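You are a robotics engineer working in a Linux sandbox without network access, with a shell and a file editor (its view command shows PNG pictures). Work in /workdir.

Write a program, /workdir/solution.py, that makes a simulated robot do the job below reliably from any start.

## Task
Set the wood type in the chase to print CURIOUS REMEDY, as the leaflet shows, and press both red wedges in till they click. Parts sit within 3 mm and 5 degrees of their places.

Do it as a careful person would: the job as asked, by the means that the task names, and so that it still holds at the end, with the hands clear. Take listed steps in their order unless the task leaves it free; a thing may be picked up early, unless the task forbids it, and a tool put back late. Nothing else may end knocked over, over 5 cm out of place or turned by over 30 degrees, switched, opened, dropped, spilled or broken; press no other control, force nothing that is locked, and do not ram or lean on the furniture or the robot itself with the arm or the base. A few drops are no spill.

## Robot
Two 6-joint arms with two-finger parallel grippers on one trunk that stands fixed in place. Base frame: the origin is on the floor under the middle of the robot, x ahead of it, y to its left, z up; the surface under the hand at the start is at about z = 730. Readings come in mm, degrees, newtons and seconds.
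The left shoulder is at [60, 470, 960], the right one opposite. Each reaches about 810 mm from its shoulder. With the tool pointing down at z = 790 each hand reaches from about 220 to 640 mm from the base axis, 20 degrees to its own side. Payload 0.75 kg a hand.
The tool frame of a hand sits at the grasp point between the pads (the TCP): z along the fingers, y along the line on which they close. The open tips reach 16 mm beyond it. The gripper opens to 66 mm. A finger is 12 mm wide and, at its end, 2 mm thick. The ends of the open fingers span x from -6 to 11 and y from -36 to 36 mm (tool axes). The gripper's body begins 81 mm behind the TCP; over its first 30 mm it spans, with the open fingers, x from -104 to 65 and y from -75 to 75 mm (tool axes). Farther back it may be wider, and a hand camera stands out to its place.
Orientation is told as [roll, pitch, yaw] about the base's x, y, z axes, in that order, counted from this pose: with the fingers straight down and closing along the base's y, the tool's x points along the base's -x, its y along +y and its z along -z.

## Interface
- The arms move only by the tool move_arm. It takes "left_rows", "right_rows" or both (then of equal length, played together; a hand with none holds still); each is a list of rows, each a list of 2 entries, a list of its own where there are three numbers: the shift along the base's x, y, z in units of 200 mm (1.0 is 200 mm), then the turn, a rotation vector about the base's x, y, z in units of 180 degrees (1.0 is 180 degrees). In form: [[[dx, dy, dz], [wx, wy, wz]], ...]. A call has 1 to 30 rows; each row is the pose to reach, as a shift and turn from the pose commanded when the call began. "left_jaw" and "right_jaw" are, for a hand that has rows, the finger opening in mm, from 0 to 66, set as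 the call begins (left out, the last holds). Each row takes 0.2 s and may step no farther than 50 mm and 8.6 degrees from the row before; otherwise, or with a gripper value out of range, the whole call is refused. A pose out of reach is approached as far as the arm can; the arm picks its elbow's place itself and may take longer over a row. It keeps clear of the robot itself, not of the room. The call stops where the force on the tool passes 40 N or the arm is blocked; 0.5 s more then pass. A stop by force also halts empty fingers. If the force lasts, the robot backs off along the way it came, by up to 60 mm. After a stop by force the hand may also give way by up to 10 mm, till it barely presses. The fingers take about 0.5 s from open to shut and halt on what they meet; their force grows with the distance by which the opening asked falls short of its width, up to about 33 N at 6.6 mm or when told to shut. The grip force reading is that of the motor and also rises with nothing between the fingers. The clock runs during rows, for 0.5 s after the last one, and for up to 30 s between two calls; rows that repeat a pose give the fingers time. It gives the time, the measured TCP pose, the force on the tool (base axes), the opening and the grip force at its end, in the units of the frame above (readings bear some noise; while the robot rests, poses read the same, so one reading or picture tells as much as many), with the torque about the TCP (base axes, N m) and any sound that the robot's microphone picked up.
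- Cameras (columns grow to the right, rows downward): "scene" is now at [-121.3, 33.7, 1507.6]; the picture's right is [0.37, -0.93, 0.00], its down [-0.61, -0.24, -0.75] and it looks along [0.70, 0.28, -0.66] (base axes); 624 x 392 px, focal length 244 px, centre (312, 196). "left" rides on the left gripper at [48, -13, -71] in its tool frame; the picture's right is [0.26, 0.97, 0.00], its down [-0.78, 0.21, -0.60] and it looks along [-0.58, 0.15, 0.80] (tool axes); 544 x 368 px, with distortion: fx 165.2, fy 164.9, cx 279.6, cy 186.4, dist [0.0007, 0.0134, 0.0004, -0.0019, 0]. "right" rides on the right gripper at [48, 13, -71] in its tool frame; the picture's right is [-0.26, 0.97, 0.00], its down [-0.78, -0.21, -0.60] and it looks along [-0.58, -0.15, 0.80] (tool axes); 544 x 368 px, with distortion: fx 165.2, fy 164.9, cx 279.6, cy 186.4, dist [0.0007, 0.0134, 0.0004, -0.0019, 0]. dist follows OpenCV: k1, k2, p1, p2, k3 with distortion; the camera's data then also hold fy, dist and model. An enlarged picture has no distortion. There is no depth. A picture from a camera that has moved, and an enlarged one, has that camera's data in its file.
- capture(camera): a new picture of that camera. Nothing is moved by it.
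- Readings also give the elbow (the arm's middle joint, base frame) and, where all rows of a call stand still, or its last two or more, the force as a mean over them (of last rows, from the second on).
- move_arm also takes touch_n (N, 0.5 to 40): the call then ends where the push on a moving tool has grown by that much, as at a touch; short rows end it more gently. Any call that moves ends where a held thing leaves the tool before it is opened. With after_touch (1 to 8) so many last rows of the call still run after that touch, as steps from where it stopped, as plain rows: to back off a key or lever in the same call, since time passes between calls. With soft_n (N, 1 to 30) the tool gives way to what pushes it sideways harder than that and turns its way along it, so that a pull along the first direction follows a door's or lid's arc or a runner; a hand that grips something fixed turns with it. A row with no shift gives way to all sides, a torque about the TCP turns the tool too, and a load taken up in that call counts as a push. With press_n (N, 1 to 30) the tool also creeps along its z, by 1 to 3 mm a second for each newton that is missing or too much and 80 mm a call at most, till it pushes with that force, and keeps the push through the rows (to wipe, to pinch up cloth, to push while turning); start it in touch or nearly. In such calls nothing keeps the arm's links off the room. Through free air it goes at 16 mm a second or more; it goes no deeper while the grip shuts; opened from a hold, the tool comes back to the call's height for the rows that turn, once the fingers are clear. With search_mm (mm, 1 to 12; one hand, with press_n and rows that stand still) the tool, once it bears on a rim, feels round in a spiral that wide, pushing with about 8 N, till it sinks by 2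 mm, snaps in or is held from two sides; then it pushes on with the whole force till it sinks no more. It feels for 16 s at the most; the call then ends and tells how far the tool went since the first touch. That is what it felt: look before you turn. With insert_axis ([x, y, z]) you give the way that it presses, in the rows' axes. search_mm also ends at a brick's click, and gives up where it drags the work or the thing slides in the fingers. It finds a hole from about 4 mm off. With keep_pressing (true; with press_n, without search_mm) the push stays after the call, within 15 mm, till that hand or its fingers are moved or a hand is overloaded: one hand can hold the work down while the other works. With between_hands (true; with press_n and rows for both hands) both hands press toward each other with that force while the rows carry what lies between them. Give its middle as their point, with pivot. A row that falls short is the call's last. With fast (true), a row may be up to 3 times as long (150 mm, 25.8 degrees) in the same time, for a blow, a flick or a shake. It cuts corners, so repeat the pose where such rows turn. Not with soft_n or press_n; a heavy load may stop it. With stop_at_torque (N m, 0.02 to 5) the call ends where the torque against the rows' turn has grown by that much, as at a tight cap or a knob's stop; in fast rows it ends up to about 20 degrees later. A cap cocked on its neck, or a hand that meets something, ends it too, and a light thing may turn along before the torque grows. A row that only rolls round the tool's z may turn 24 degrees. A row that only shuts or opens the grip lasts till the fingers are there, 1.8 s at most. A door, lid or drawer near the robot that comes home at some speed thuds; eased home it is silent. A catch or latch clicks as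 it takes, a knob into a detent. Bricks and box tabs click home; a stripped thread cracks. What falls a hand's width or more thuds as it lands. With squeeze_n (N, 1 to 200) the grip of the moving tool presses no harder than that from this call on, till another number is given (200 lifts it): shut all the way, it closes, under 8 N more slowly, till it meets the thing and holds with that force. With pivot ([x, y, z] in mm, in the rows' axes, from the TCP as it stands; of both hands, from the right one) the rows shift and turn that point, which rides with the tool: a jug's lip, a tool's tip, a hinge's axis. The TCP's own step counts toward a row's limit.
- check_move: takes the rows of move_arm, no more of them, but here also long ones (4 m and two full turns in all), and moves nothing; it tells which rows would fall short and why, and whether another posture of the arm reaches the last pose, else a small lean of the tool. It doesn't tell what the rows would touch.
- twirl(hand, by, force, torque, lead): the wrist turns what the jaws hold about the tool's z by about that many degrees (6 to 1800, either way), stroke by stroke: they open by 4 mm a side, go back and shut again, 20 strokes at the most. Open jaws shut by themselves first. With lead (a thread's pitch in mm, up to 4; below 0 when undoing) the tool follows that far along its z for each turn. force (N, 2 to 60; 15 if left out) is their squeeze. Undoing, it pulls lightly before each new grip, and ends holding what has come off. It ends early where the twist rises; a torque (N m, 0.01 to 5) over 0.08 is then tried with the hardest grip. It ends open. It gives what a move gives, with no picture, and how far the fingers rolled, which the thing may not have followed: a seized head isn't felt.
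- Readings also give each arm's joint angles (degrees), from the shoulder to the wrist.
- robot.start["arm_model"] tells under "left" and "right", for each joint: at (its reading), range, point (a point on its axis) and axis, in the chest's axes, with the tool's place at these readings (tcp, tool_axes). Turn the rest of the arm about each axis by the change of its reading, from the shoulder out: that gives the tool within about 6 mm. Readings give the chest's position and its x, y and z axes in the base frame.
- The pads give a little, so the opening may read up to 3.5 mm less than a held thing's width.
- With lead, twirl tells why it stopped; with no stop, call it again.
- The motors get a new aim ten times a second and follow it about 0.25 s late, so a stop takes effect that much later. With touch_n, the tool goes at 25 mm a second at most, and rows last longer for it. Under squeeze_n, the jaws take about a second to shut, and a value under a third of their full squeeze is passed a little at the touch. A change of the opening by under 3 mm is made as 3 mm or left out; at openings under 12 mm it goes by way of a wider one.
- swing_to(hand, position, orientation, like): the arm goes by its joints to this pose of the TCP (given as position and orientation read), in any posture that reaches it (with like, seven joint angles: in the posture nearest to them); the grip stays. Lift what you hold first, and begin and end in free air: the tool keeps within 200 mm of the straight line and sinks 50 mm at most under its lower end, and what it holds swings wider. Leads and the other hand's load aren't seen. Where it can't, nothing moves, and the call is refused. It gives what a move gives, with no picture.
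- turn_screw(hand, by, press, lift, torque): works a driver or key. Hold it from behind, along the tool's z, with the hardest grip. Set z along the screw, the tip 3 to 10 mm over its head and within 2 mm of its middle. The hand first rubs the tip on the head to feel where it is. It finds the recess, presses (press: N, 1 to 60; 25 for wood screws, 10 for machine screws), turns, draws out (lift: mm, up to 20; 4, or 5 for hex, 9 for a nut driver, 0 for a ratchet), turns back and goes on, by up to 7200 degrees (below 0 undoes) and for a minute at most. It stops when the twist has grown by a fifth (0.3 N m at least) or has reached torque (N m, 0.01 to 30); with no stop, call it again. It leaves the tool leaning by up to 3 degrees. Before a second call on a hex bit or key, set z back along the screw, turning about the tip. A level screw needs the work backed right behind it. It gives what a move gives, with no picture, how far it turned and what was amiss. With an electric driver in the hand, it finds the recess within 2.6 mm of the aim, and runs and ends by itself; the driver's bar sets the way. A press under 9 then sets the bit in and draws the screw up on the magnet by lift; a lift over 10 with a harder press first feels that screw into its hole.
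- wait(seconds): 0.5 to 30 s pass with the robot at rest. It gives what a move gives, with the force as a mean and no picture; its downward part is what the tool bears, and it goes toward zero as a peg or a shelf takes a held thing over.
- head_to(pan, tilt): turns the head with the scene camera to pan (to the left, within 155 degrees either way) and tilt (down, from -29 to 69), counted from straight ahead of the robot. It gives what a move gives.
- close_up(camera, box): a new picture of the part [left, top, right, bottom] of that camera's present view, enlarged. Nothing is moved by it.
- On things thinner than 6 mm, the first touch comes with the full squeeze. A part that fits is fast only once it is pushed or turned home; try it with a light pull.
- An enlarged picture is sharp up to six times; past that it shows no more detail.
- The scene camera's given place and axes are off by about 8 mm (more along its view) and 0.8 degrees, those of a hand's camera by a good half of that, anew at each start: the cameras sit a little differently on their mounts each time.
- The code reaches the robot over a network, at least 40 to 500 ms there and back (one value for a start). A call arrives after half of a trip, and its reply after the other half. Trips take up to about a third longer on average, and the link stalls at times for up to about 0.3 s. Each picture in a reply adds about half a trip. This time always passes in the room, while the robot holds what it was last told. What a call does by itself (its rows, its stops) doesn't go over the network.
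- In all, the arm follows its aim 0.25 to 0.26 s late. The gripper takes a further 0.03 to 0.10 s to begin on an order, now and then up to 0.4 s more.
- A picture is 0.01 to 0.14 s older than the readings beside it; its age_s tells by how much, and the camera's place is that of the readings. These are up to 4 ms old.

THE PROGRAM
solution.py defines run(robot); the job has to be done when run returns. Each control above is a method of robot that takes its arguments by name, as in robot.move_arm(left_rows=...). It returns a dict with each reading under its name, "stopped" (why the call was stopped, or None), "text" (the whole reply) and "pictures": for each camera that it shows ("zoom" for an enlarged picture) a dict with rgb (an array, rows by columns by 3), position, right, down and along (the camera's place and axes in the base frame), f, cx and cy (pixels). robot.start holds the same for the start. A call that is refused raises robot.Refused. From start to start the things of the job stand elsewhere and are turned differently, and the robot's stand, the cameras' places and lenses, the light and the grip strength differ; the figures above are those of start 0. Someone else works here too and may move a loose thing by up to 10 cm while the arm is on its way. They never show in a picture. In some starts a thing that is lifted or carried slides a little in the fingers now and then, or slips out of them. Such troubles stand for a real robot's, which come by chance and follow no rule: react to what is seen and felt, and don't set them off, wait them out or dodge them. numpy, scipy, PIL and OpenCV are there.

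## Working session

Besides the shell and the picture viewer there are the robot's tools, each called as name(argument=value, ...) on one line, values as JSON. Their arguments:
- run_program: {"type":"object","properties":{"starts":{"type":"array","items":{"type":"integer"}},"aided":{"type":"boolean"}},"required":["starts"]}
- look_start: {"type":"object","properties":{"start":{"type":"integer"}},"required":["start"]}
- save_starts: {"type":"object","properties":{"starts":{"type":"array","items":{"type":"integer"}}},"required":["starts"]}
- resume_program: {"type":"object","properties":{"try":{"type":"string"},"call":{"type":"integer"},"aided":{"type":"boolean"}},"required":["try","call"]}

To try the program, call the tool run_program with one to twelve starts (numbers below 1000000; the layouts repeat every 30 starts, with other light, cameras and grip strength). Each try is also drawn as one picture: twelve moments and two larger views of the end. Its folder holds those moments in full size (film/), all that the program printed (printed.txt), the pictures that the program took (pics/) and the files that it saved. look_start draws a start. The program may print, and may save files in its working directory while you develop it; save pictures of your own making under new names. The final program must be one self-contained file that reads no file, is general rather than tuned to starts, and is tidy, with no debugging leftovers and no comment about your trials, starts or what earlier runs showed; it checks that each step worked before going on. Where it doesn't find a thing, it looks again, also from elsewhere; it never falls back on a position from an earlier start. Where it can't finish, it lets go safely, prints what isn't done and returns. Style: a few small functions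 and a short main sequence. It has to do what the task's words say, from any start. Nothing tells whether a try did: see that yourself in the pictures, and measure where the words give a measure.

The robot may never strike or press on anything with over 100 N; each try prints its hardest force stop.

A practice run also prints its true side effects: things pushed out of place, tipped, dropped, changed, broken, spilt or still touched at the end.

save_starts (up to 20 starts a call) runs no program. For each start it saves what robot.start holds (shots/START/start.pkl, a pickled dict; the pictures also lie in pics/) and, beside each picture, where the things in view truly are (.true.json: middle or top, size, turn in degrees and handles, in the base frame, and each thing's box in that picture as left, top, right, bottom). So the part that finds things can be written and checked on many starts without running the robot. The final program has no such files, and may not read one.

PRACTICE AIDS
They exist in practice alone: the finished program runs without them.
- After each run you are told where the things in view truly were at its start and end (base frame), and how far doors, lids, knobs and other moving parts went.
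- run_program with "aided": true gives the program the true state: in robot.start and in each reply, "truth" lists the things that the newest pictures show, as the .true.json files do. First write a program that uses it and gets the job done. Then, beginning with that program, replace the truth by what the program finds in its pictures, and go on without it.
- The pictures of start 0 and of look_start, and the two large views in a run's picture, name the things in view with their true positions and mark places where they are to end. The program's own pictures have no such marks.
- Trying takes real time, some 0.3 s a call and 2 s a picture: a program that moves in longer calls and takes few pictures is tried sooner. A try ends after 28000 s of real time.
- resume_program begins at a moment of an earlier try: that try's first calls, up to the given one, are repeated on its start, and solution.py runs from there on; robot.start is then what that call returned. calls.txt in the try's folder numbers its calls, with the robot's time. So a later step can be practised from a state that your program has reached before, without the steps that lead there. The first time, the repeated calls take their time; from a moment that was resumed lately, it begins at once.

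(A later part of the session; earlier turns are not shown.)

View /tmp/m.png

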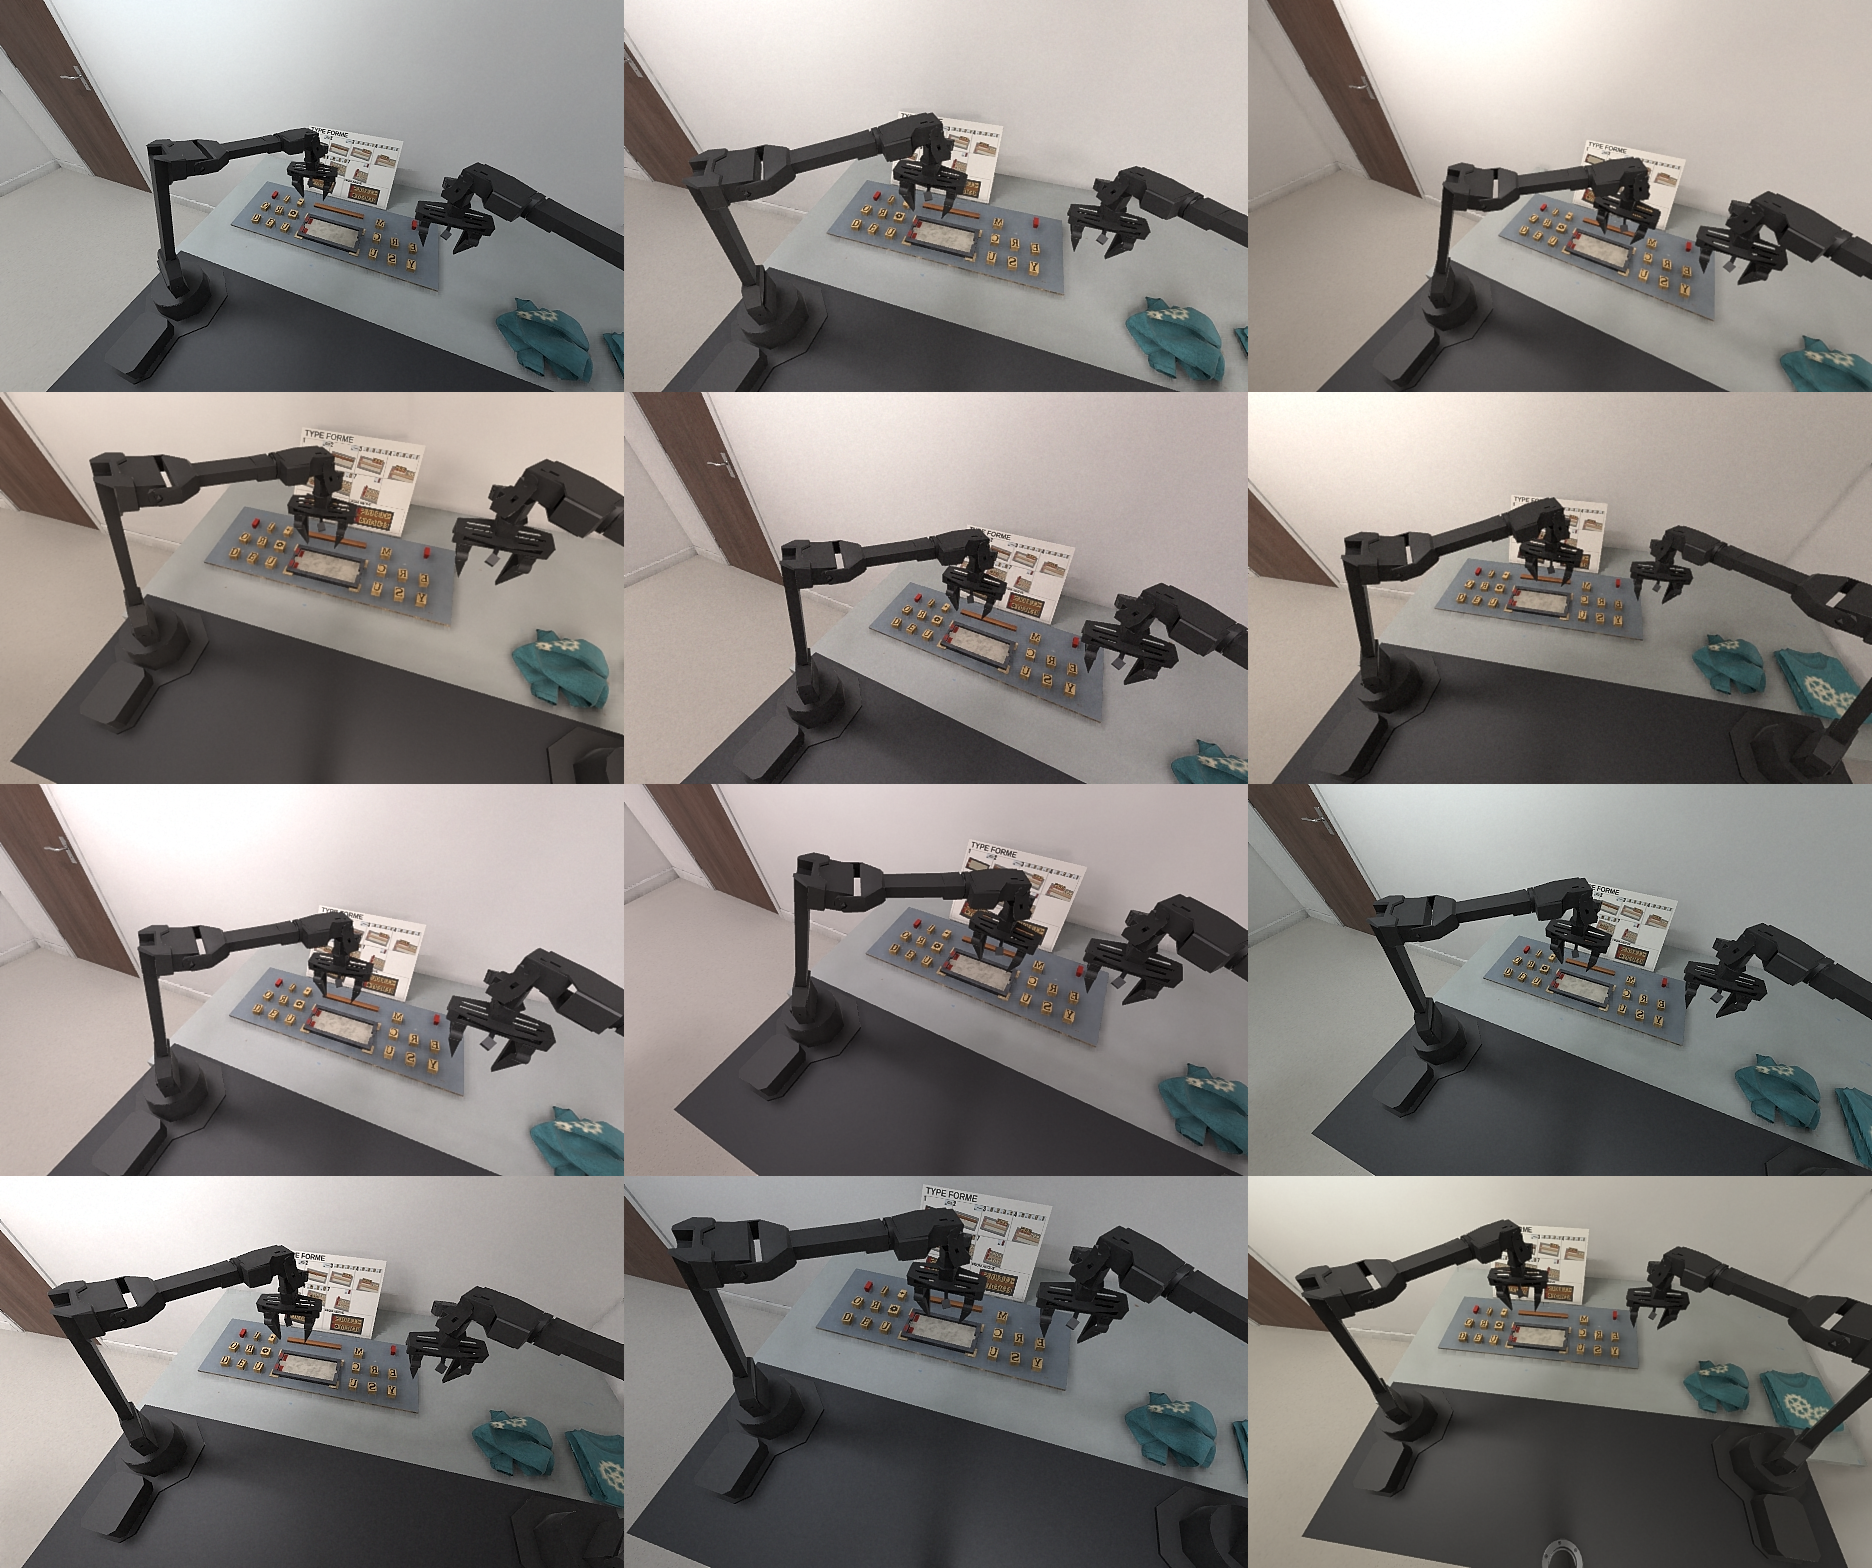

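```bash
cd /workdir; mkdir -p dev; cat > dev/base.py <<'EOF'
import numpy as np, cv2, pickle, time
from scipy.spatial.transform import Rotation as Rot
R0 = np.diag([-1.0, 1.0, -1.0])
def rot_of(rpy): return Rot.from_euler('xyz', rpy, degrees=True).as_matrix() @ R0
class Arm:
    def __init__(s, robot, side):
        s.robot, s.side = robot, side
        s.r = robot.start
        s.cp = np.array(s.r[side+'_position'], float); s.cR = rot_of(s.r[side+'_orientation'])
    @property
    def p(s): return np.array(s.r[s.side+'_position'], float)
    @property
    def R(s): return rot_of(s.r[s.side+'_orientation'])
    def go(s, p, R=None, jaw=None, step=40, hold=1, **kw):
        p = np.array(p, float); R = s.cR if R is None else R
        d = p - s.cp; w = Rot.from_matrix(R @ s.cR.T).as_rotvec(degrees=True)
        n = int(max(1, np.ceil(np.linalg.norm(d)/step), np.ceil(np.linalg.norm(w)/8)))
        rows = [[list(d*k/n/200), list(w*k/n/180)] for k in range(1, n+1)]
        rows += [rows[-1]]*hold
        a = {s.side+'_rows': rows}
        if jaw is not None: a[s.side+'_jaw'] = jaw
        s.r = s.robot.move_arm(**a, **kw)
        s.cp, s.cR = p, R
        return s.r
EOF
cat dev/base.py > solution.py; cat >> solution.py <<'EOF'
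def run(robot):
    L = Arm(robot,'left'); Rr = Arm(robot,'right')
    print(robot.start.get('truth'))
    r = L.go([300, 450, 1000], R0)
    print(r['text']); print(r.keys(), r['pictures'].keys())
    r = robot.head_to(pan=14, tilt=42)
    print(r['text'], r['pictures'].keys())
    r = robot.capture(camera='scene'); print(r['text'], r['pictures'].keys())
    pic = r['pictures']['scene']
    def proj(P):
        d = np.array(P)-pic['position']
        return np.array([pic['cx']+pic['f']*d@pic['right']/(d@pic['along']), pic['cy']+pic['f']*d@pic['down']/(d@pic['along'])])
    for P, w in [([760,195,860],65),([500,195,745],52),([520,430,760],52),([520,-50,760],52)]:
        c = proj(P)
        r = robot.close_up(camera='scene', box=[int(c[0]-w),int(c[1]-w*0.75),int(c[0]+w),int(c[1]+w*0.75)])
        print(r['text'], {k:{a:(b if a!='rgb' else b.shape) for a,b in v.items()} for k,v in r['pictures'].items()})
    # hand camera at leaflet
    r = L.go([480, 195, 900], Rot.from_euler('y',-25,degrees=True).as_matrix()@R0)
    print(r['text'])
    robot.capture(camera='left')
    r=robot.close_up(camera='left', box=[130,60,430,300])
    print(r['text'], {k:{a:(b if a!='rgb' else b.shape) for a,b in v.items()} for k,v in r['pictures'].items()})
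    r = L.go([470, 195, 850], R0)
    print(r['text'])
    robot.capture(camera='left')
    r=robot.close_up(camera='left', box=[100,0,460,240])
EOF
```

```text
(no output)
```

run_program(starts=[0], aided=true)

```text
start 0: the program ran to its end; ended at 10 s after 13 calls; force stops 0; side effects: none; picture: runs/004_start0/film.png
truly, at the start (base frame, mm): spacing bar middle [625.0, 195.0, 747.0], turned -89.0 degrees; star type block middle [606.0, 365.0, 753.0], turned 85.0 degrees; letter c block middle [528.0, 15.0, 753.0], turned -88.0 degrees; letter u block middle [450.0, 15.0, 753.0], turned -92.0 degrees; letter r block middle [528.0, -51.0, 753.0], turned -83.0 degrees; letter i block middle [606.0, 431.0, 753.0], turned -94.0 degrees; letter o block middle [528.0, 497.0, 753.0], turned -97.0 degrees; letter u block middle [450.0, 365.0, 753.0], turned -92.0 degrees; letter s block middle [450.0, -51.0, 753.0], turned 97.0 degrees; letter r block middle [528.0, 431.0, 753.0], turned -84.0 degrees; letter e block middle [450.0, 431.0, 753.0], turned 85.0 degrees; letter m block middle [606.0, 15.0, 753.0], turned -91.0 degrees; letter e block middle [528.0, -117.0, 753.0], turned -83.0 degrees; letter d block middle [450.0, 497.0, 753.0], turned 96.0 degrees; letter y block middle [450.0, -117.0, 753.0], turned -88.0 degrees; cog type block middle [528.0, 365.0, 753.0], turned -88.0 degrees
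truly, at the end (base frame, mm): spacing bar middle [625.0, 195.0, 747.0], turned -89.0 degrees; star type block middle [606.0, 365.0, 753.0], turned 85.0 degrees; letter c block middle [528.0, 15.0, 753.0], turned -88.0 degrees; letter u block middle [450.0, 15.0, 753.0], turned -92.0 degrees; letter r block middle [528.0, -51.0, 753.0], turned -83.0 degrees; letter i block middle [606.0, 431.0, 753.0], turned -94.0 degrees; letter o block middle [528.0, 497.0, 753.0], turned -97.0 degrees; letter u block middle [450.0, 365.0, 753.0], turned -92.0 degrees; letter s block middle [450.0, -51.0, 753.0], turned 97.0 degrees; letter r block middle [528.0, 431.0, 753.0], turned -84.0 degrees; letter e block middle [450.0, 431.0, 753.0], turned 85.0 degrees; letter m block middle [606.0, 15.0, 753.0], turned -91.0 degrees; letter e block middle [528.0, -117.0, 753.0], turned -83.0 degrees; letter d block middle [450.0, 497.0, 753.0], turned 96.0 degrees; letter y block middle [450.0, -117.0, 753.0], turned -88.0 degrees; cog type block middle [528.0, 365.0, 753.0], turned -88.0 degrees
s; it has an f, cx and cy of its own {'zoom': {'position': array([-118.2,   22.1, 1506.5]), 'right': array([ 0.2413, -0.9704,  0.    ]), 'down': array([-0.6482, -0.1612, -0.7442]), 'along': array([ 0.7222,  0.1796, -0.668 ]), 'f': 1226.3, 'cx': 603.5, 'cy': 110.6, 'age_s': 0.068, 'rgb': (392, 624, 3)}}
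5.03 times; it has an f, cx and cy of its own {'zoom': {'position': array([-118.2,   22.1, 1506.5]), 'right': array([ 0.2413, -0.9704,  0.    ]), 'down': array([-0.6482, -0.1612, -0.7442]), 'along': array([ 0.7222,  0.1796, -0.668 ]), 'f': 1226.3, 'cx': 25.5, 'cy': 0.0, 'age_s': 0.068, 'rgb': (392, 624, 3)}}
time_s: 7.2
left_position: [478.1, 198.3, 899.5]
left_orientation: [0.2, -24.8, -0.2]
left_wrist_force: [-7.4, 6.0, 0.8]
left_wrist_torque: [-0.03, 0.05, 0.04]
left_finger_gap: 66.0
left_grasp_force: 0.1
left_joint angles: [39.1, 21.3, 0.0, 95.9, -21.9, 45.4, 52.1]
left_elbow: [187.8, 366.1, 1217.9]
right_position: [331.7, -119.8, 1019.5]
right_orientation: [-0.7, 0.5, 0.1]
right_wrist_force: [-0.9, -0.1, -0.4]
right_wrist_torque: [0.06, -0.01, 0.02]
right_finger_gap: 66.0
right_grasp_force: 0.1
right_joint angles: [52.2, 17.4, 0.0, 74.4, -0.1, 89.1, 52.0]
right_elbow: [150.2, -354.1, 1228.9]
left joints allow a turn about the tool's z of: [220.0, -120.0]
chest position: [0.1, 0.0, 960.1]
chest axes: [[1.0, 0.0, 0.0], [0.0, 1.0, 0.0], [0.0, 0.0, 1.0]]
head pan, tilt: [14.0, 41.9]
1.55 times; it has an f, cx and cy of its own {'zoom': {'position': array([404.9, 185.3, 944.2]), 'right': array([-0.2321,  0.9672, -0.1028]), 'down': array([0.4542, 0.2012, 0.8679]), 'along': array([ 0.8602,  0.1547, -0.4861]), 'f': 256.1, 'cx': 270.1, 'cy': 195.4, 'age_s': 0.085, 'rgb': (371, 544, 3)}}
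time_s: 9.2
left_position: [468.1, 197.1, 851.0]
left_orientation: [-0.1, -0.4, -0.2]
left_wrist_force: [-8.2, 4.9, 0.4]
left_wrist_torque: [0.03, -0.13, -0.03]
left_finger_gap: 66.0
left_grasp_force: 0.0
left_joint angles: [33.8, 33.9, 0.0, 80.7, -0.1, 65.0, 33.6]
left_elbow: [239.8, 349.0, 1176.2]
right_position: [331.8, -119.8, 1019.5]
right_orientation: [-0.8, 0.5, 0.1]
right_wrist_force: [0.3, -1.0, 0.8]
right_wrist_torque: [0.12, 0.03, -0.01]
right_finger_gap: 66.0
right_grasp_force: 0.0
right_joint angles: [52.2, 17.4, 0.0, 74.4, -0.1, 89.1, 52.0]
right_elbow: [150.2, -354.1, 1228.9]
left joints allow a turn about the tool's z of: [200.0, -140.0]
chest position: [0.1, 0.0, 960.1]
chest axes: [[1.0, 0.0, 0.0], [0.0, 1.0, 0.0], [0.0, 0.0, 1.0]]
head pan, tilt: [14.0, 41.9]
```

```bash
cd /workdir/runs/004_start0; ls -R . | head -70; cat calls.txt; head -c 3500 printed.txt
```

```text
.:
calls.txt
film
film.png
pics
printed.txt
solution.py

./film:
00_0s.png
01_0s.png
02_4s.png
03_4s.png
04_4s.png
05_4s.png
06_9s.png
07_9s.png
08_9s.png
09_9s.png
10_10s.png
11_10s.png

./pics:
000_left.json
000_left.png
000_right.json
000_right.png
000_scene.json
000_scene.png
003_scene.json
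003_scene.png
004_zoom.json
004_zoom.png
005_zoom.json
005_zoom.png
006_zoom.json
006_zoom.png
007_zoom.json
007_zoom.png
009_left.json
009_left.png
010_zoom.json
010_zoom.png
013_left.json
013_left.png
014_zoom.json
014_zoom.png
1 2.3 s move_arm
2 3.5 s head_to
3 3.6 s capture
4 3.8 s close_up
5 4.0 s close_up
6 4.2 s close_up
7 4.4 s close_up
8 7.2 s move_arm
9 7.3 s capture
10 7.5 s close_up
11 9.2 s move_arm
12 9.4 s capture
13 9.6 s close_up
[{'name': 'spacing bar', 'centre': [625.0, 195.0, 747.0], 'size': [220.0, 20.0, 12.0], 'yaw': -89.0, 'tilt': 0, 'foot_top_z': [741.0, 753.0]}, {'name': 'star type block', 'centre': [606.0, 365.0, 753.0], 'size': [20.0, 36.0, 23.0], 'yaw': 85.0, 'tilt': 0, 'foot_top_z': [741.0, 764.0]}, {'name': 'letter c block', 'centre': [528.0, 15.0, 753.0], 'size': [26.0, 36.0, 23.0], 'yaw': -88.0, 'tilt': 0, 'foot_top_z': [741.0, 764.0]}, {'name': 'letter u block', 'centre': [450.0, 15.0, 753.0], 'size': [26.0, 36.0, 23.0], 'yaw': -92.0, 'tilt': 0, 'foot_top_z': [741.0, 764.0]}, {'name': 'letter r block', 'centre': [528.0, -51.0, 753.0], 'size': [26.0, 36.0, 23.0], 'yaw': -83.0, 'tilt': 0, 'foot_top_z': [741.0, 764.0]}, {'name': 'letter i block', 'centre': [606.0, 431.0, 753.0], 'size': [14.0, 36.0, 23.0], 'yaw': -94.0, 'tilt': 0, 'foot_top_z': [741.0, 764.0]}, {'name': 'letter o block', 'centre': [528.0, 497.0, 753.0], 'size': [26.0, 36.0, 23.0], 'yaw': -97.0, 'tilt': 0, 'foot_top_z': [741.0, 764.0]}, {'name': 'letter u block', 'centre': [450.0, 365.0, 753.0], 'size': [26.0, 36.0, 23.0], 'yaw': -92.0, 'tilt': 0, 'foot_top_z': [741.0, 764.0]}, {'name': 'letter s block', 'centre': [450.0, -51.0, 753.0], 'size': [26.0, 36.0, 23.0], 'yaw': 97.0, 'tilt': 0, 'foot_top_z': [741.0, 764.0]}, {'name': 'letter r block', 'centre': [528.0, 431.0, 753.0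], 'size': [26.0, 36.0, 23.0], 'yaw': -84.0, 'tilt': 0, 'foot_top_z': [741.0, 764.0]}, {'name': 'letter e block', 'centre': [450.0, 431.0, 753.0], 'size': [24.0, 36.0, 23.0], 'yaw': 85.0, 'tilt': 0, 'foot_top_z': [741.0, 764.0]}, {'name': 'letter m block', 'centre': [606.0, 15.0, 753.0], 'size': [32.0, 36.0, 23.0], 'yaw': -91.0, 'tilt': 0, 'foot_top_z': [741.0, 764.0]}, {'name': 'letter e block', 'centre': [528.0, -117.0, 753.0], 'size': [24.0, 36.0, 23.0], 'yaw': -83.0, 'tilt': 0, 'foot_top_z': [741.0, 764.0]}, {'name': 'letter d block', 'centre': [450.0, 497.0, 753.0], 'size': [26.0, 36.0, 23.0], 'yaw': 96.0, 'tilt': 0, 'foot_top_z': [741.0, 764.0]}, {'name': 'letter y block', 'centre': [450.0, -117.0, 753.0], 'size': [26.0, 36.0, 23.0], 'yaw': -88.0, 'tilt': 0, 'foot_top_z': [741.0, 764.0]}, {'name': 'cog type block', 'centre': [528.0, 365.0, 753.0], 'size': [32.0, 36.0, 23.0], 'yaw': -88.0, 'tilt': 0, 'foot_top_z': [741.0, 764.0]}]
time_s: 2.3
left_position: [301.4, 448.7, 1005.1]
left_orientation: [-0.2, 0.0, -0.1]
left_wrist_force: [6.5, -0.5, 0.8]
left_wrist_torque: [0.04, -0.17, 0.0]
left_finger_gap: 66.0
left_grasp_force: 0.0
left_joint angles: [4.8, -21.1, 0.0, 121.9, 0.2, 79.1, 4.7]
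left_elbow: [8.1, 474.0, 1261.1]
right_position: [331.7, -119.7, 1019.5]
right_orientation: [-0.7, 0.5, 0.2]
right_wrist_force: [-0.6, -1.0, -0.4]
right_wrist_torque: [0.1, 0.01, -0.03]
right_finger_gap: 66.0
right_grasp_force: 0.1
right_joint angles: [52.2, 17.4, 0.0, 74.4, 0.0, 89.1, 52.0]
right_elbow: [150.2, -354.1, 1228.9]
left joints allow a turn about the tool's z of: [180.0, -170.0]
chest position: [0.1, 0.0, 960.1]
chest axes: [[1.0, 0.0, 0.0], [0.0, 1.0, 0.0], [0.0, 0.0, 1.0]]
head pan, tilt: [21.5, 41.2]
dict_keys(['stopped', 'text', 'time_s', 'left_position', 'left_orientation', 'left_wrist_force', 'left_wrist_torque', 'left_finger_gap', 'left_grasp_force', 'left_joint angles', 'left_elbow', 'right_position', 'right_orientation', 'right_wrist_force', 'right_wrist_torque', 'right_finger_gap', 'right_grasp_force', 'right_joint angles', 'right_elbow', "left joints allow a turn about the tool's z of", 'chest position
```

View /workdir/runs/004_start0/pics/004_zoom.png

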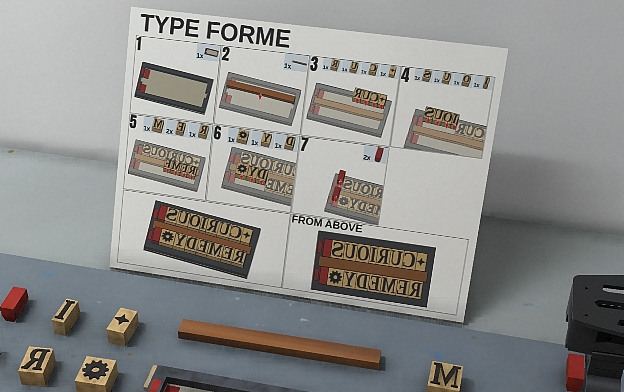

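View /workdir/runs/004_start0/pics/005_zoom.png

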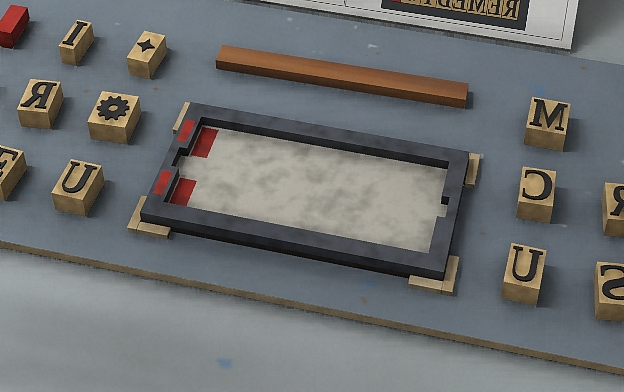

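View /workdir/runs/004_start0/pics/006_zoom.png

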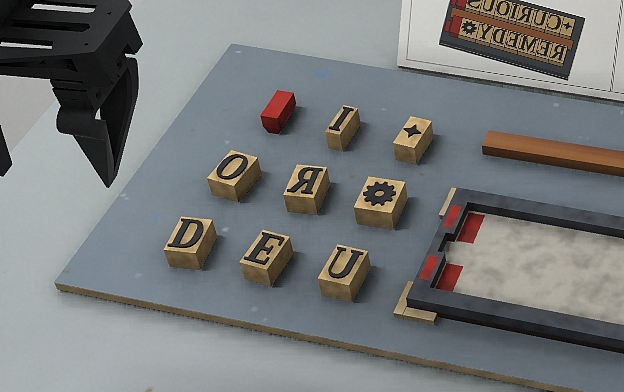

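View /workdir/runs/004_start0/pics/014_zoom.png

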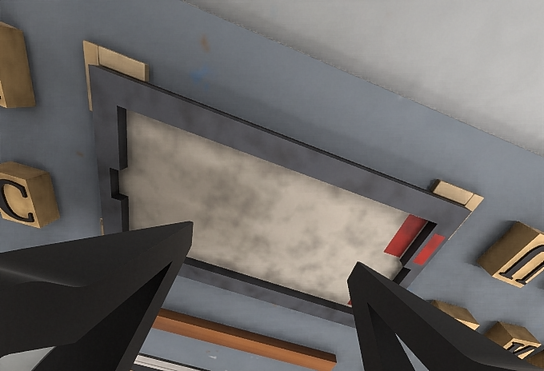

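View /workdir/runs/004_start0/pics/009_left.png

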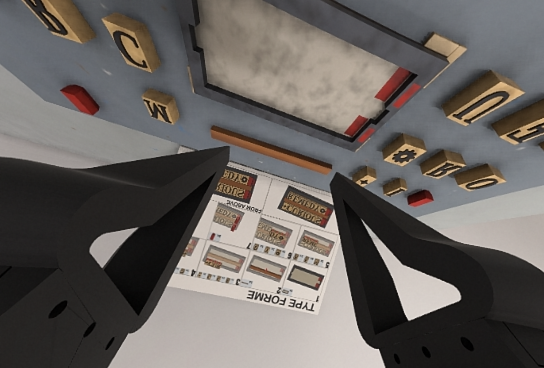

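View /workdir/runs/004_start0/film.png

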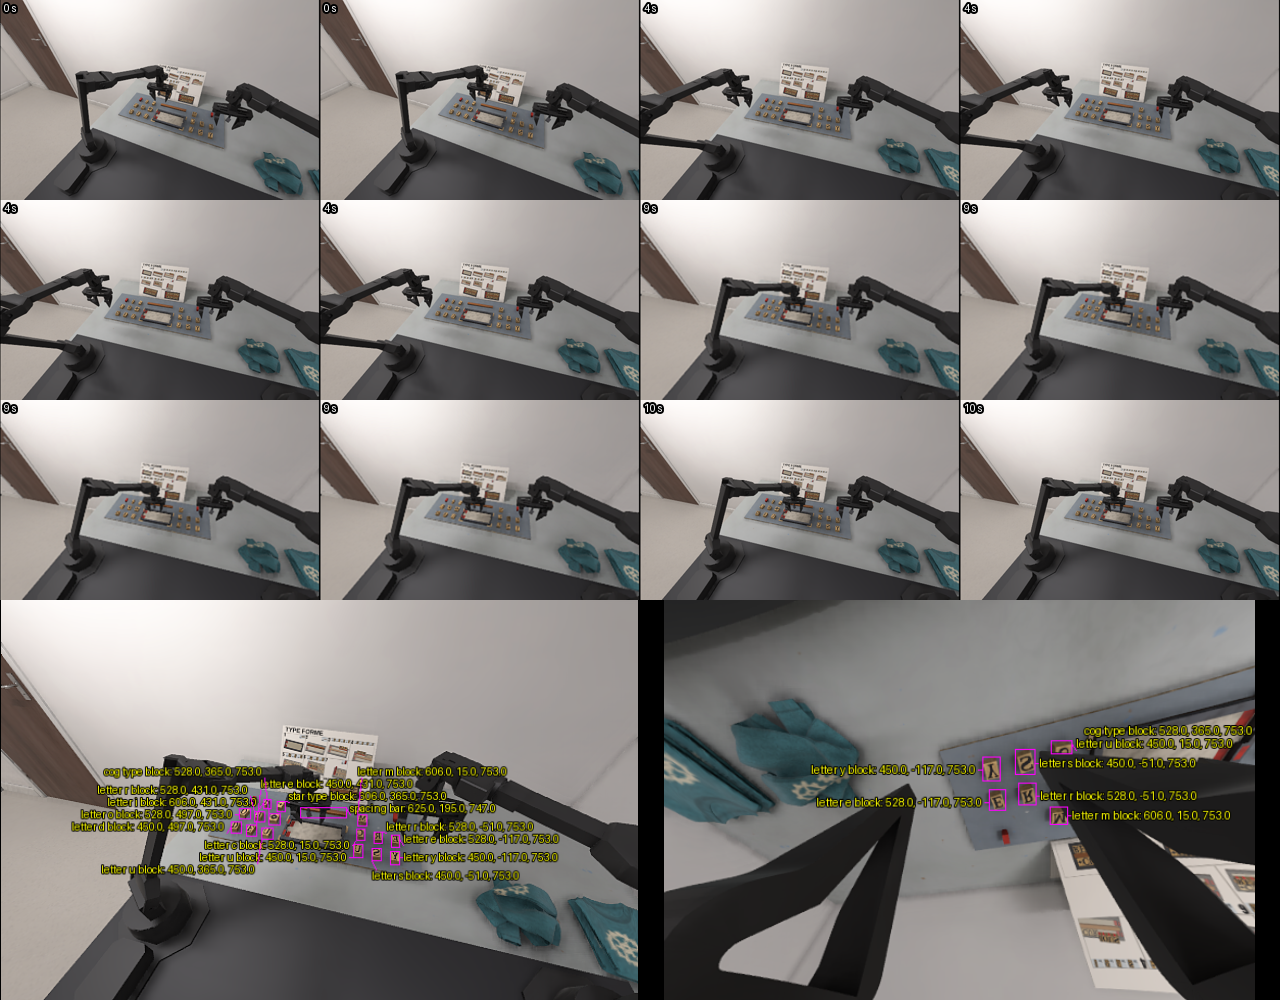

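```bash
cd /workdir; cat >> dev/base.py <<'EOF'
def proj(pic, P):
    d = np.array(P, float)-pic['position']
    return np.array([pic['cx']+pic['f']*d@pic['right']/(d@pic['along']), pic['cy']+pic['f']*d@pic['down']/(d@pic['along'])])
def Ry(a): return Rot.from_euler('y',a,degrees=True).as_matrix()
def Rz(a): return Rot.from_euler('z',a,degrees=True).as_matrix()
def Rx(a): return Rot.from_euler('x',a,degrees=True).as_matrix()
def zoom_at(robot, cam, pic, P, z):
    c = proj(pic,P); H,W = pic['rgb'].shape[:2]
    w,h = W/z/2, H/z/2
    c = np.clip(c,[w,h],[W-w,H-h])
    return robot.close_up(camera=cam, box=[int(round(v)) for v in (c[0]-w,c[1]-h,c[0]+w,c[1]+h)])
EOF
cat dev/base.py > solution.py; cat >> solution.py <<'EOF'
def run(robot):
    L = Arm(robot,'left'); Rr = Arm(robot,'right')
    Rr.go([250,-350,1000],R0)
    r = L.go([580, 195, 900], Ry(-25)@R0)
    pic = robot.capture(camera='left')['pictures']['left']
    H,W = pic['rgb'].shape[:2]
    robot.close_up(camera='left', box=[130,100,430,300])
    for y in (300,195,90):
        r = L.go([590, y, 900], Ry(-25)@R0)
        pic = robot.capture(camera='left')['pictures']['left']
        robot.close_up(camera='left', box=[170,120,370,255])
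    for y in (280,110):
        r = L.go([600, y, 860], Ry(-10)@R0)
        pic = robot.capture(camera='left')['pictures']['left']
        robot.close_up(camera='left', box=[170,100,370,235])
    # wedge
    r = L.go([560, 497, 850], R0)
    r = L.go([560, 497, 800], R0)
    pic = robot.capture(camera='left')['pictures']['left']
    zoom_at(robot,'left',pic,[606,497,755],3)
    r = L.go([560, 497, 850], R0)
    r = L.go([606, 540, 850], Rz(-70)@R0)
    r = L.go([606, 540, 800], Rz(-70)@R0)
    pic = robot.capture(camera='left')['pictures']['left']
    zoom_at(robot,'left',pic,[606,497,755],3)
    r = L.go([560, 497, 870], R0)
    r = L.go([500, 280, 870], R0)
    r = L.go([500, 260, 800], Rz(45)@R0)
    pic = robot.capture(camera='left')['pictures']['left']
    zoom_at(robot,'left',pic,[500,300,750],2)
    r = L.go([500, 130, 800], Rz(-45)@R0)
    pic = robot.capture(camera='left')['pictures']['left']
    zoom_at(robot,'left',pic,[500,90,750],2)
    r = L.go([500, 195, 900], R0, jaw=0)
    pic = robot.capture(camera='left')['pictures']['left']
    print(r['text'])
EOF
```

```text
(no output)
```

run_program(starts=[0])

```text
start 0: the program ran to its end; ended at 38 s after 38 calls; force stops 0; side effects: none; picture: runs/005_start0/film.png
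truly, at the start (base frame, mm): spacing bar middle [625.0, 195.0, 747.0], turned -89.0 degrees; star type block middle [606.0, 365.0, 753.0], turned 85.0 degrees; letter c block middle [528.0, 15.0, 753.0], turned -88.0 degrees; letter u block middle [450.0, 15.0, 753.0], turned -92.0 degrees; letter r block middle [528.0, -51.0, 753.0], turned -83.0 degrees; letter i block middle [606.0, 431.0, 753.0], turned -94.0 degrees; letter o block middle [528.0, 497.0, 753.0], turned -97.0 degrees; letter u block middle [450.0, 365.0, 753.0], turned -92.0 degrees; letter s block middle [450.0, -51.0, 753.0], turned 97.0 degrees; letter r block middle [528.0, 431.0, 753.0], turned -84.0 degrees; letter e block middle [450.0, 431.0, 753.0], turned 85.0 degrees; letter m block middle [606.0, 15.0, 753.0], turned -91.0 degrees; letter e block middle [528.0, -117.0, 753.0], turned -83.0 degrees; letter d block middle [450.0, 497.0, 753.0], turned 96.0 degrees; letter y block middle [450.0, -117.0, 753.0], turned -88.0 degrees; cog type block middle [528.0, 365.0, 753.0], turned -88.0 degrees
truly, at the end (base frame, mm): spacing bar middle [625.0, 195.0, 747.0], turned -89.0 degrees; star type block middle [606.0, 365.0, 753.0], turned 85.0 degrees; letter c block middle [528.0, 15.0, 753.0], turned -88.0 degrees; letter u block middle [450.0, 15.0, 753.0], turned -92.0 degrees; letter r block middle [528.0, -51.0, 753.0], turned -83.0 degrees; letter i block middle [606.0, 431.0, 753.0], turned -94.0 degrees; letter o block middle [528.0, 497.0, 753.0], turned -97.0 degrees; letter u block middle [450.0, 365.0, 753.0], turned -92.0 degrees; letter s block middle [450.0, -51.0, 753.0], turned 97.0 degrees; letter r block middle [528.0, 431.0, 753.0], turned -84.0 degrees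; letter e block middle [450.0, 431.0, 753.0], turned 85.0 degrees; letter m block middle [606.0, 15.0, 753.0], turned -91.0 degrees; letter e block middle [528.0, -117.0, 753.0], turned -83.0 degrees; letter d block middle [450.0, 497.0, 753.0], turned 96.0 degrees; letter y block middle [450.0, -117.0, 753.0], turned -88.0 degrees; cog type block middle [528.0, 365.0, 753.0], turned -88.0 degrees
time_s: 37.7
left_position: [498.9, 233.7, 890.3]
left_orientation: [0.4, 0.6, 0.0]
left_wrist_force: [6.6, -3.1, -2.4]
left_wrist_torque: [-0.14, -0.12, 0.03]
left_finger_gap: 0.0
left_grasp_force: 25.7
left_joint angles: [28.3, 33.3, 0.0, 73.8, 0.0, 73.7, 28.2]
left_elbow: [249.0, 368.1, 1177.9]
right_position: [248.6, -350.5, 1005.4]
right_orientation: [0.5, 0.0, -0.2]
right_wrist_force: [0.9, 1.0, 0.1]
right_wrist_torque: [-0.04, -0.03, 0.0]
right_finger_gap: 66.0
right_grasp_force: 0.1
right_joint angles: [32.0, -25.1, 0.0, 125.0, 0.4, 79.9, 32.1]
right_elbow: [-2.1, -508.9, 1256.9]
left joints allow a turn about the tool's z of: [200.0, -140.0]
chest position: [0.1, 0.0, 960.1]
chest axes: [[1.0, 0.0, 0.0], [0.0, 1.0, 0.0], [0.0, 0.0, 1.0]]
head pan, tilt: [21.5, 41.2]
```

```bash
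cd /workdir/runs/005_start0; ls pics | grep png | tr '\n' ' '; cat calls.txt | tr '\n' ';'; cat > /workdir/dev/mont.py <<'EOF'
import sys,cv2,numpy as np
def mont(files,out,cols=3,rot=False,scale=1):
    ims=[cv2.imread(f) if isinstance(f,str) else f for f in files]
    if rot: ims=[cv2.rotate(i,cv2.ROTATE_180) for i in ims]
    if scale!=1: ims=[cv2.resize(i,None,fx=scale,fy=scale,interpolation=cv2.INTER_CUBIC if scale>1 else cv2.INTER_AREA) for i in ims]
    H=max(i.shape[0] for i in ims); W=max(i.shape[1] for i in ims)
    rows=-(-len(ims)//cols)
    m=np.zeros((rows*H,cols*W,3),np.uint8)
    for k,i in enumerate(ims):
        i=i.copy()
        if isinstance(files[k],str): cv2.putText(i,files[k].split('/')[-1][:-4],(3,14),0,0.5,(0,255,255),1)
        m[k//cols*H:k//cols*H+i.shape[0],k%cols*W:k%cols*W+i.shape[1]]=i
    cv2.imwrite(out,m)
if __name__=='__main__':
    mont(sys.argv[5:],sys.argv[1],int(sys.argv[2]),int(sys.argv[3]),float(sys.argv[4]))
EOF
python3 /workdir/dev/mont.py /tmp/m.png 3 1 1 $(ls pics/*zoom.png | head -6)
```

```text
000_left.png 000_right.png 000_scene.png 003_left.png 004_zoom.png 007_left.png 008_zoom.png 010_left.png 011_zoom.png 013_left.png 014_zoom.png 017_left.png 018_zoom.png 020_left.png 021_zoom.png 025_left.png 026_zoom.png 031_left.png 032_zoom.png 037_left.png 038_zoom.png 041_left.png 042_zoom.png 044_left.png 1 2.3 s move_arm;2 4.2 s move_arm;3 4.3 s capture;4 4.5 s close_up;5 6.0 s move_arm;6 6.1 s capture;7 6.3 s close_up;8 7.8 s move_arm;9 8.0 s capture;10 8.2 s close_up;11 9.8 s move_arm;12 9.9 s capture;13 10.1 s close_up;14 12.1 s move_arm;15 12.2 s capture;16 12.4 s close_up;17 14.0 s move_arm;18 14.2 s capture;19 14.4 s close_up;20 17.5 s move_arm;21 18.8 s move_arm;22 18.9 s capture;23 19.1 s close_up;24 20.4 s move_arm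;25 23.0 s move_arm;26 24.2 s move_arm;27 24.4 s capture;28 24.7 s close_up;29 27.4 s move_arm;30 29.4 s move_arm;31 31.4 s move_arm;32 31.6 s capture;33 31.8 s close_up;34 35.1 s move_arm;35 35.2 s capture;36 35.4 s close_up;37 37.7 s move_arm;38 37.9 s capture;
```

View /tmp/m.png

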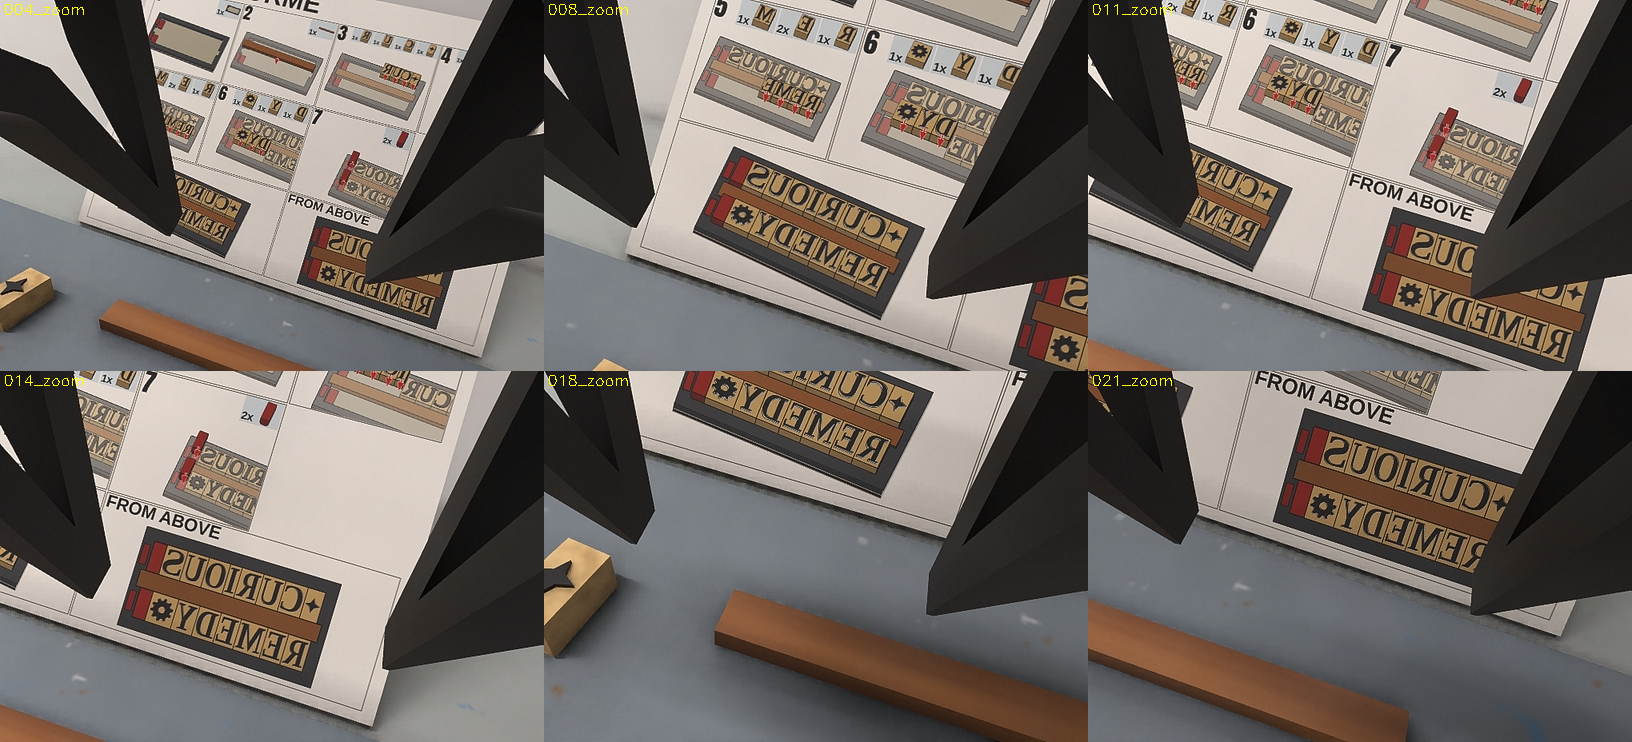

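```bash
cd /workdir/runs/005_start0; python3 /workdir/dev/mont.py /tmp/m.png 3 1 1 pics/025_left.png pics/026_zoom.png pics/031_left.png pics/032_zoom.png pics/037_left.png pics/038_zoom.png pics/041_left.png pics/042_zoom.png pics/044_left.png; cat pics/0{25,31,37,41,44}_left.json
```

```text
{"position": [511.4, 522.9, 874.7], "right": [-0.2585, 0.9659, -0.0151], "down": [0.7671, 0.2148, 0.6045], "along": [0.5871, 0.1447, -0.7964], "f": 165.2, "cx": 279.6, "cy": 186.4, "fy": 164.9, "dist": [0.0007, 0.0134, 0.0004, -0.0019, 0], "model": "radial", "age_s": 0.066}{"position": [574.6, 617.1, 873.8], "right": [0.8159, 0.5778, -0.0233], "down": [0.4718, -0.642, 0.6045], "along": [0.3343, -0.5041, -0.7963], "f": 165.2, "cx": 279.6, "cy": 186.4, "fy": 164.9, "dist": [0.0007, 0.0134, 0.0004, -0.0019, 0], "model": "radial", "age_s": 0.092}{"position": [473.5, 255.4, 876.2], "right": [-0.8641, 0.5032, -0.0096], "down": [0.3944, 0.6888, 0.6083], "along": [0.3127, 0.5218, -0.7937], "f": 165.2, "cx": 279.6, "cy": 186.4, "fy": 164.9, "dist": [0.0007, 0.0134, 0.0004, -0.0019, 0], "model": "radial", "age_s": 0.075}{"position": [453.4, 195.6, 872.0], "right": [0.4984, 0.8668, -0.0148], "down": [0.7, -0.3922, 0.5968], "along": [0.5116, -0.3077, -0.8022], "f": 165.2, "cx": 279.6, "cy": 186.4, "fy": 164.9, "dist": [0.0007, 0.0134, 0.0004, -0.0019, 0], "model": "radial", "age_s": 0.063}{"position": [451.7, 220.4, 962.2], "right": [-0.2586, 0.966, 0.0117], "down": [0.7816, 0.202, 0.5902], "along": [0.5678, 0.1618, -0.8071], "f": 165.2, "cx": 279.6, "cy": 186.4, "fy": 164.9, "dist": [0.0007, 0.0134, 0.0004, -0.0019, 0], "model": "radial", "age_s": 0.068}
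```

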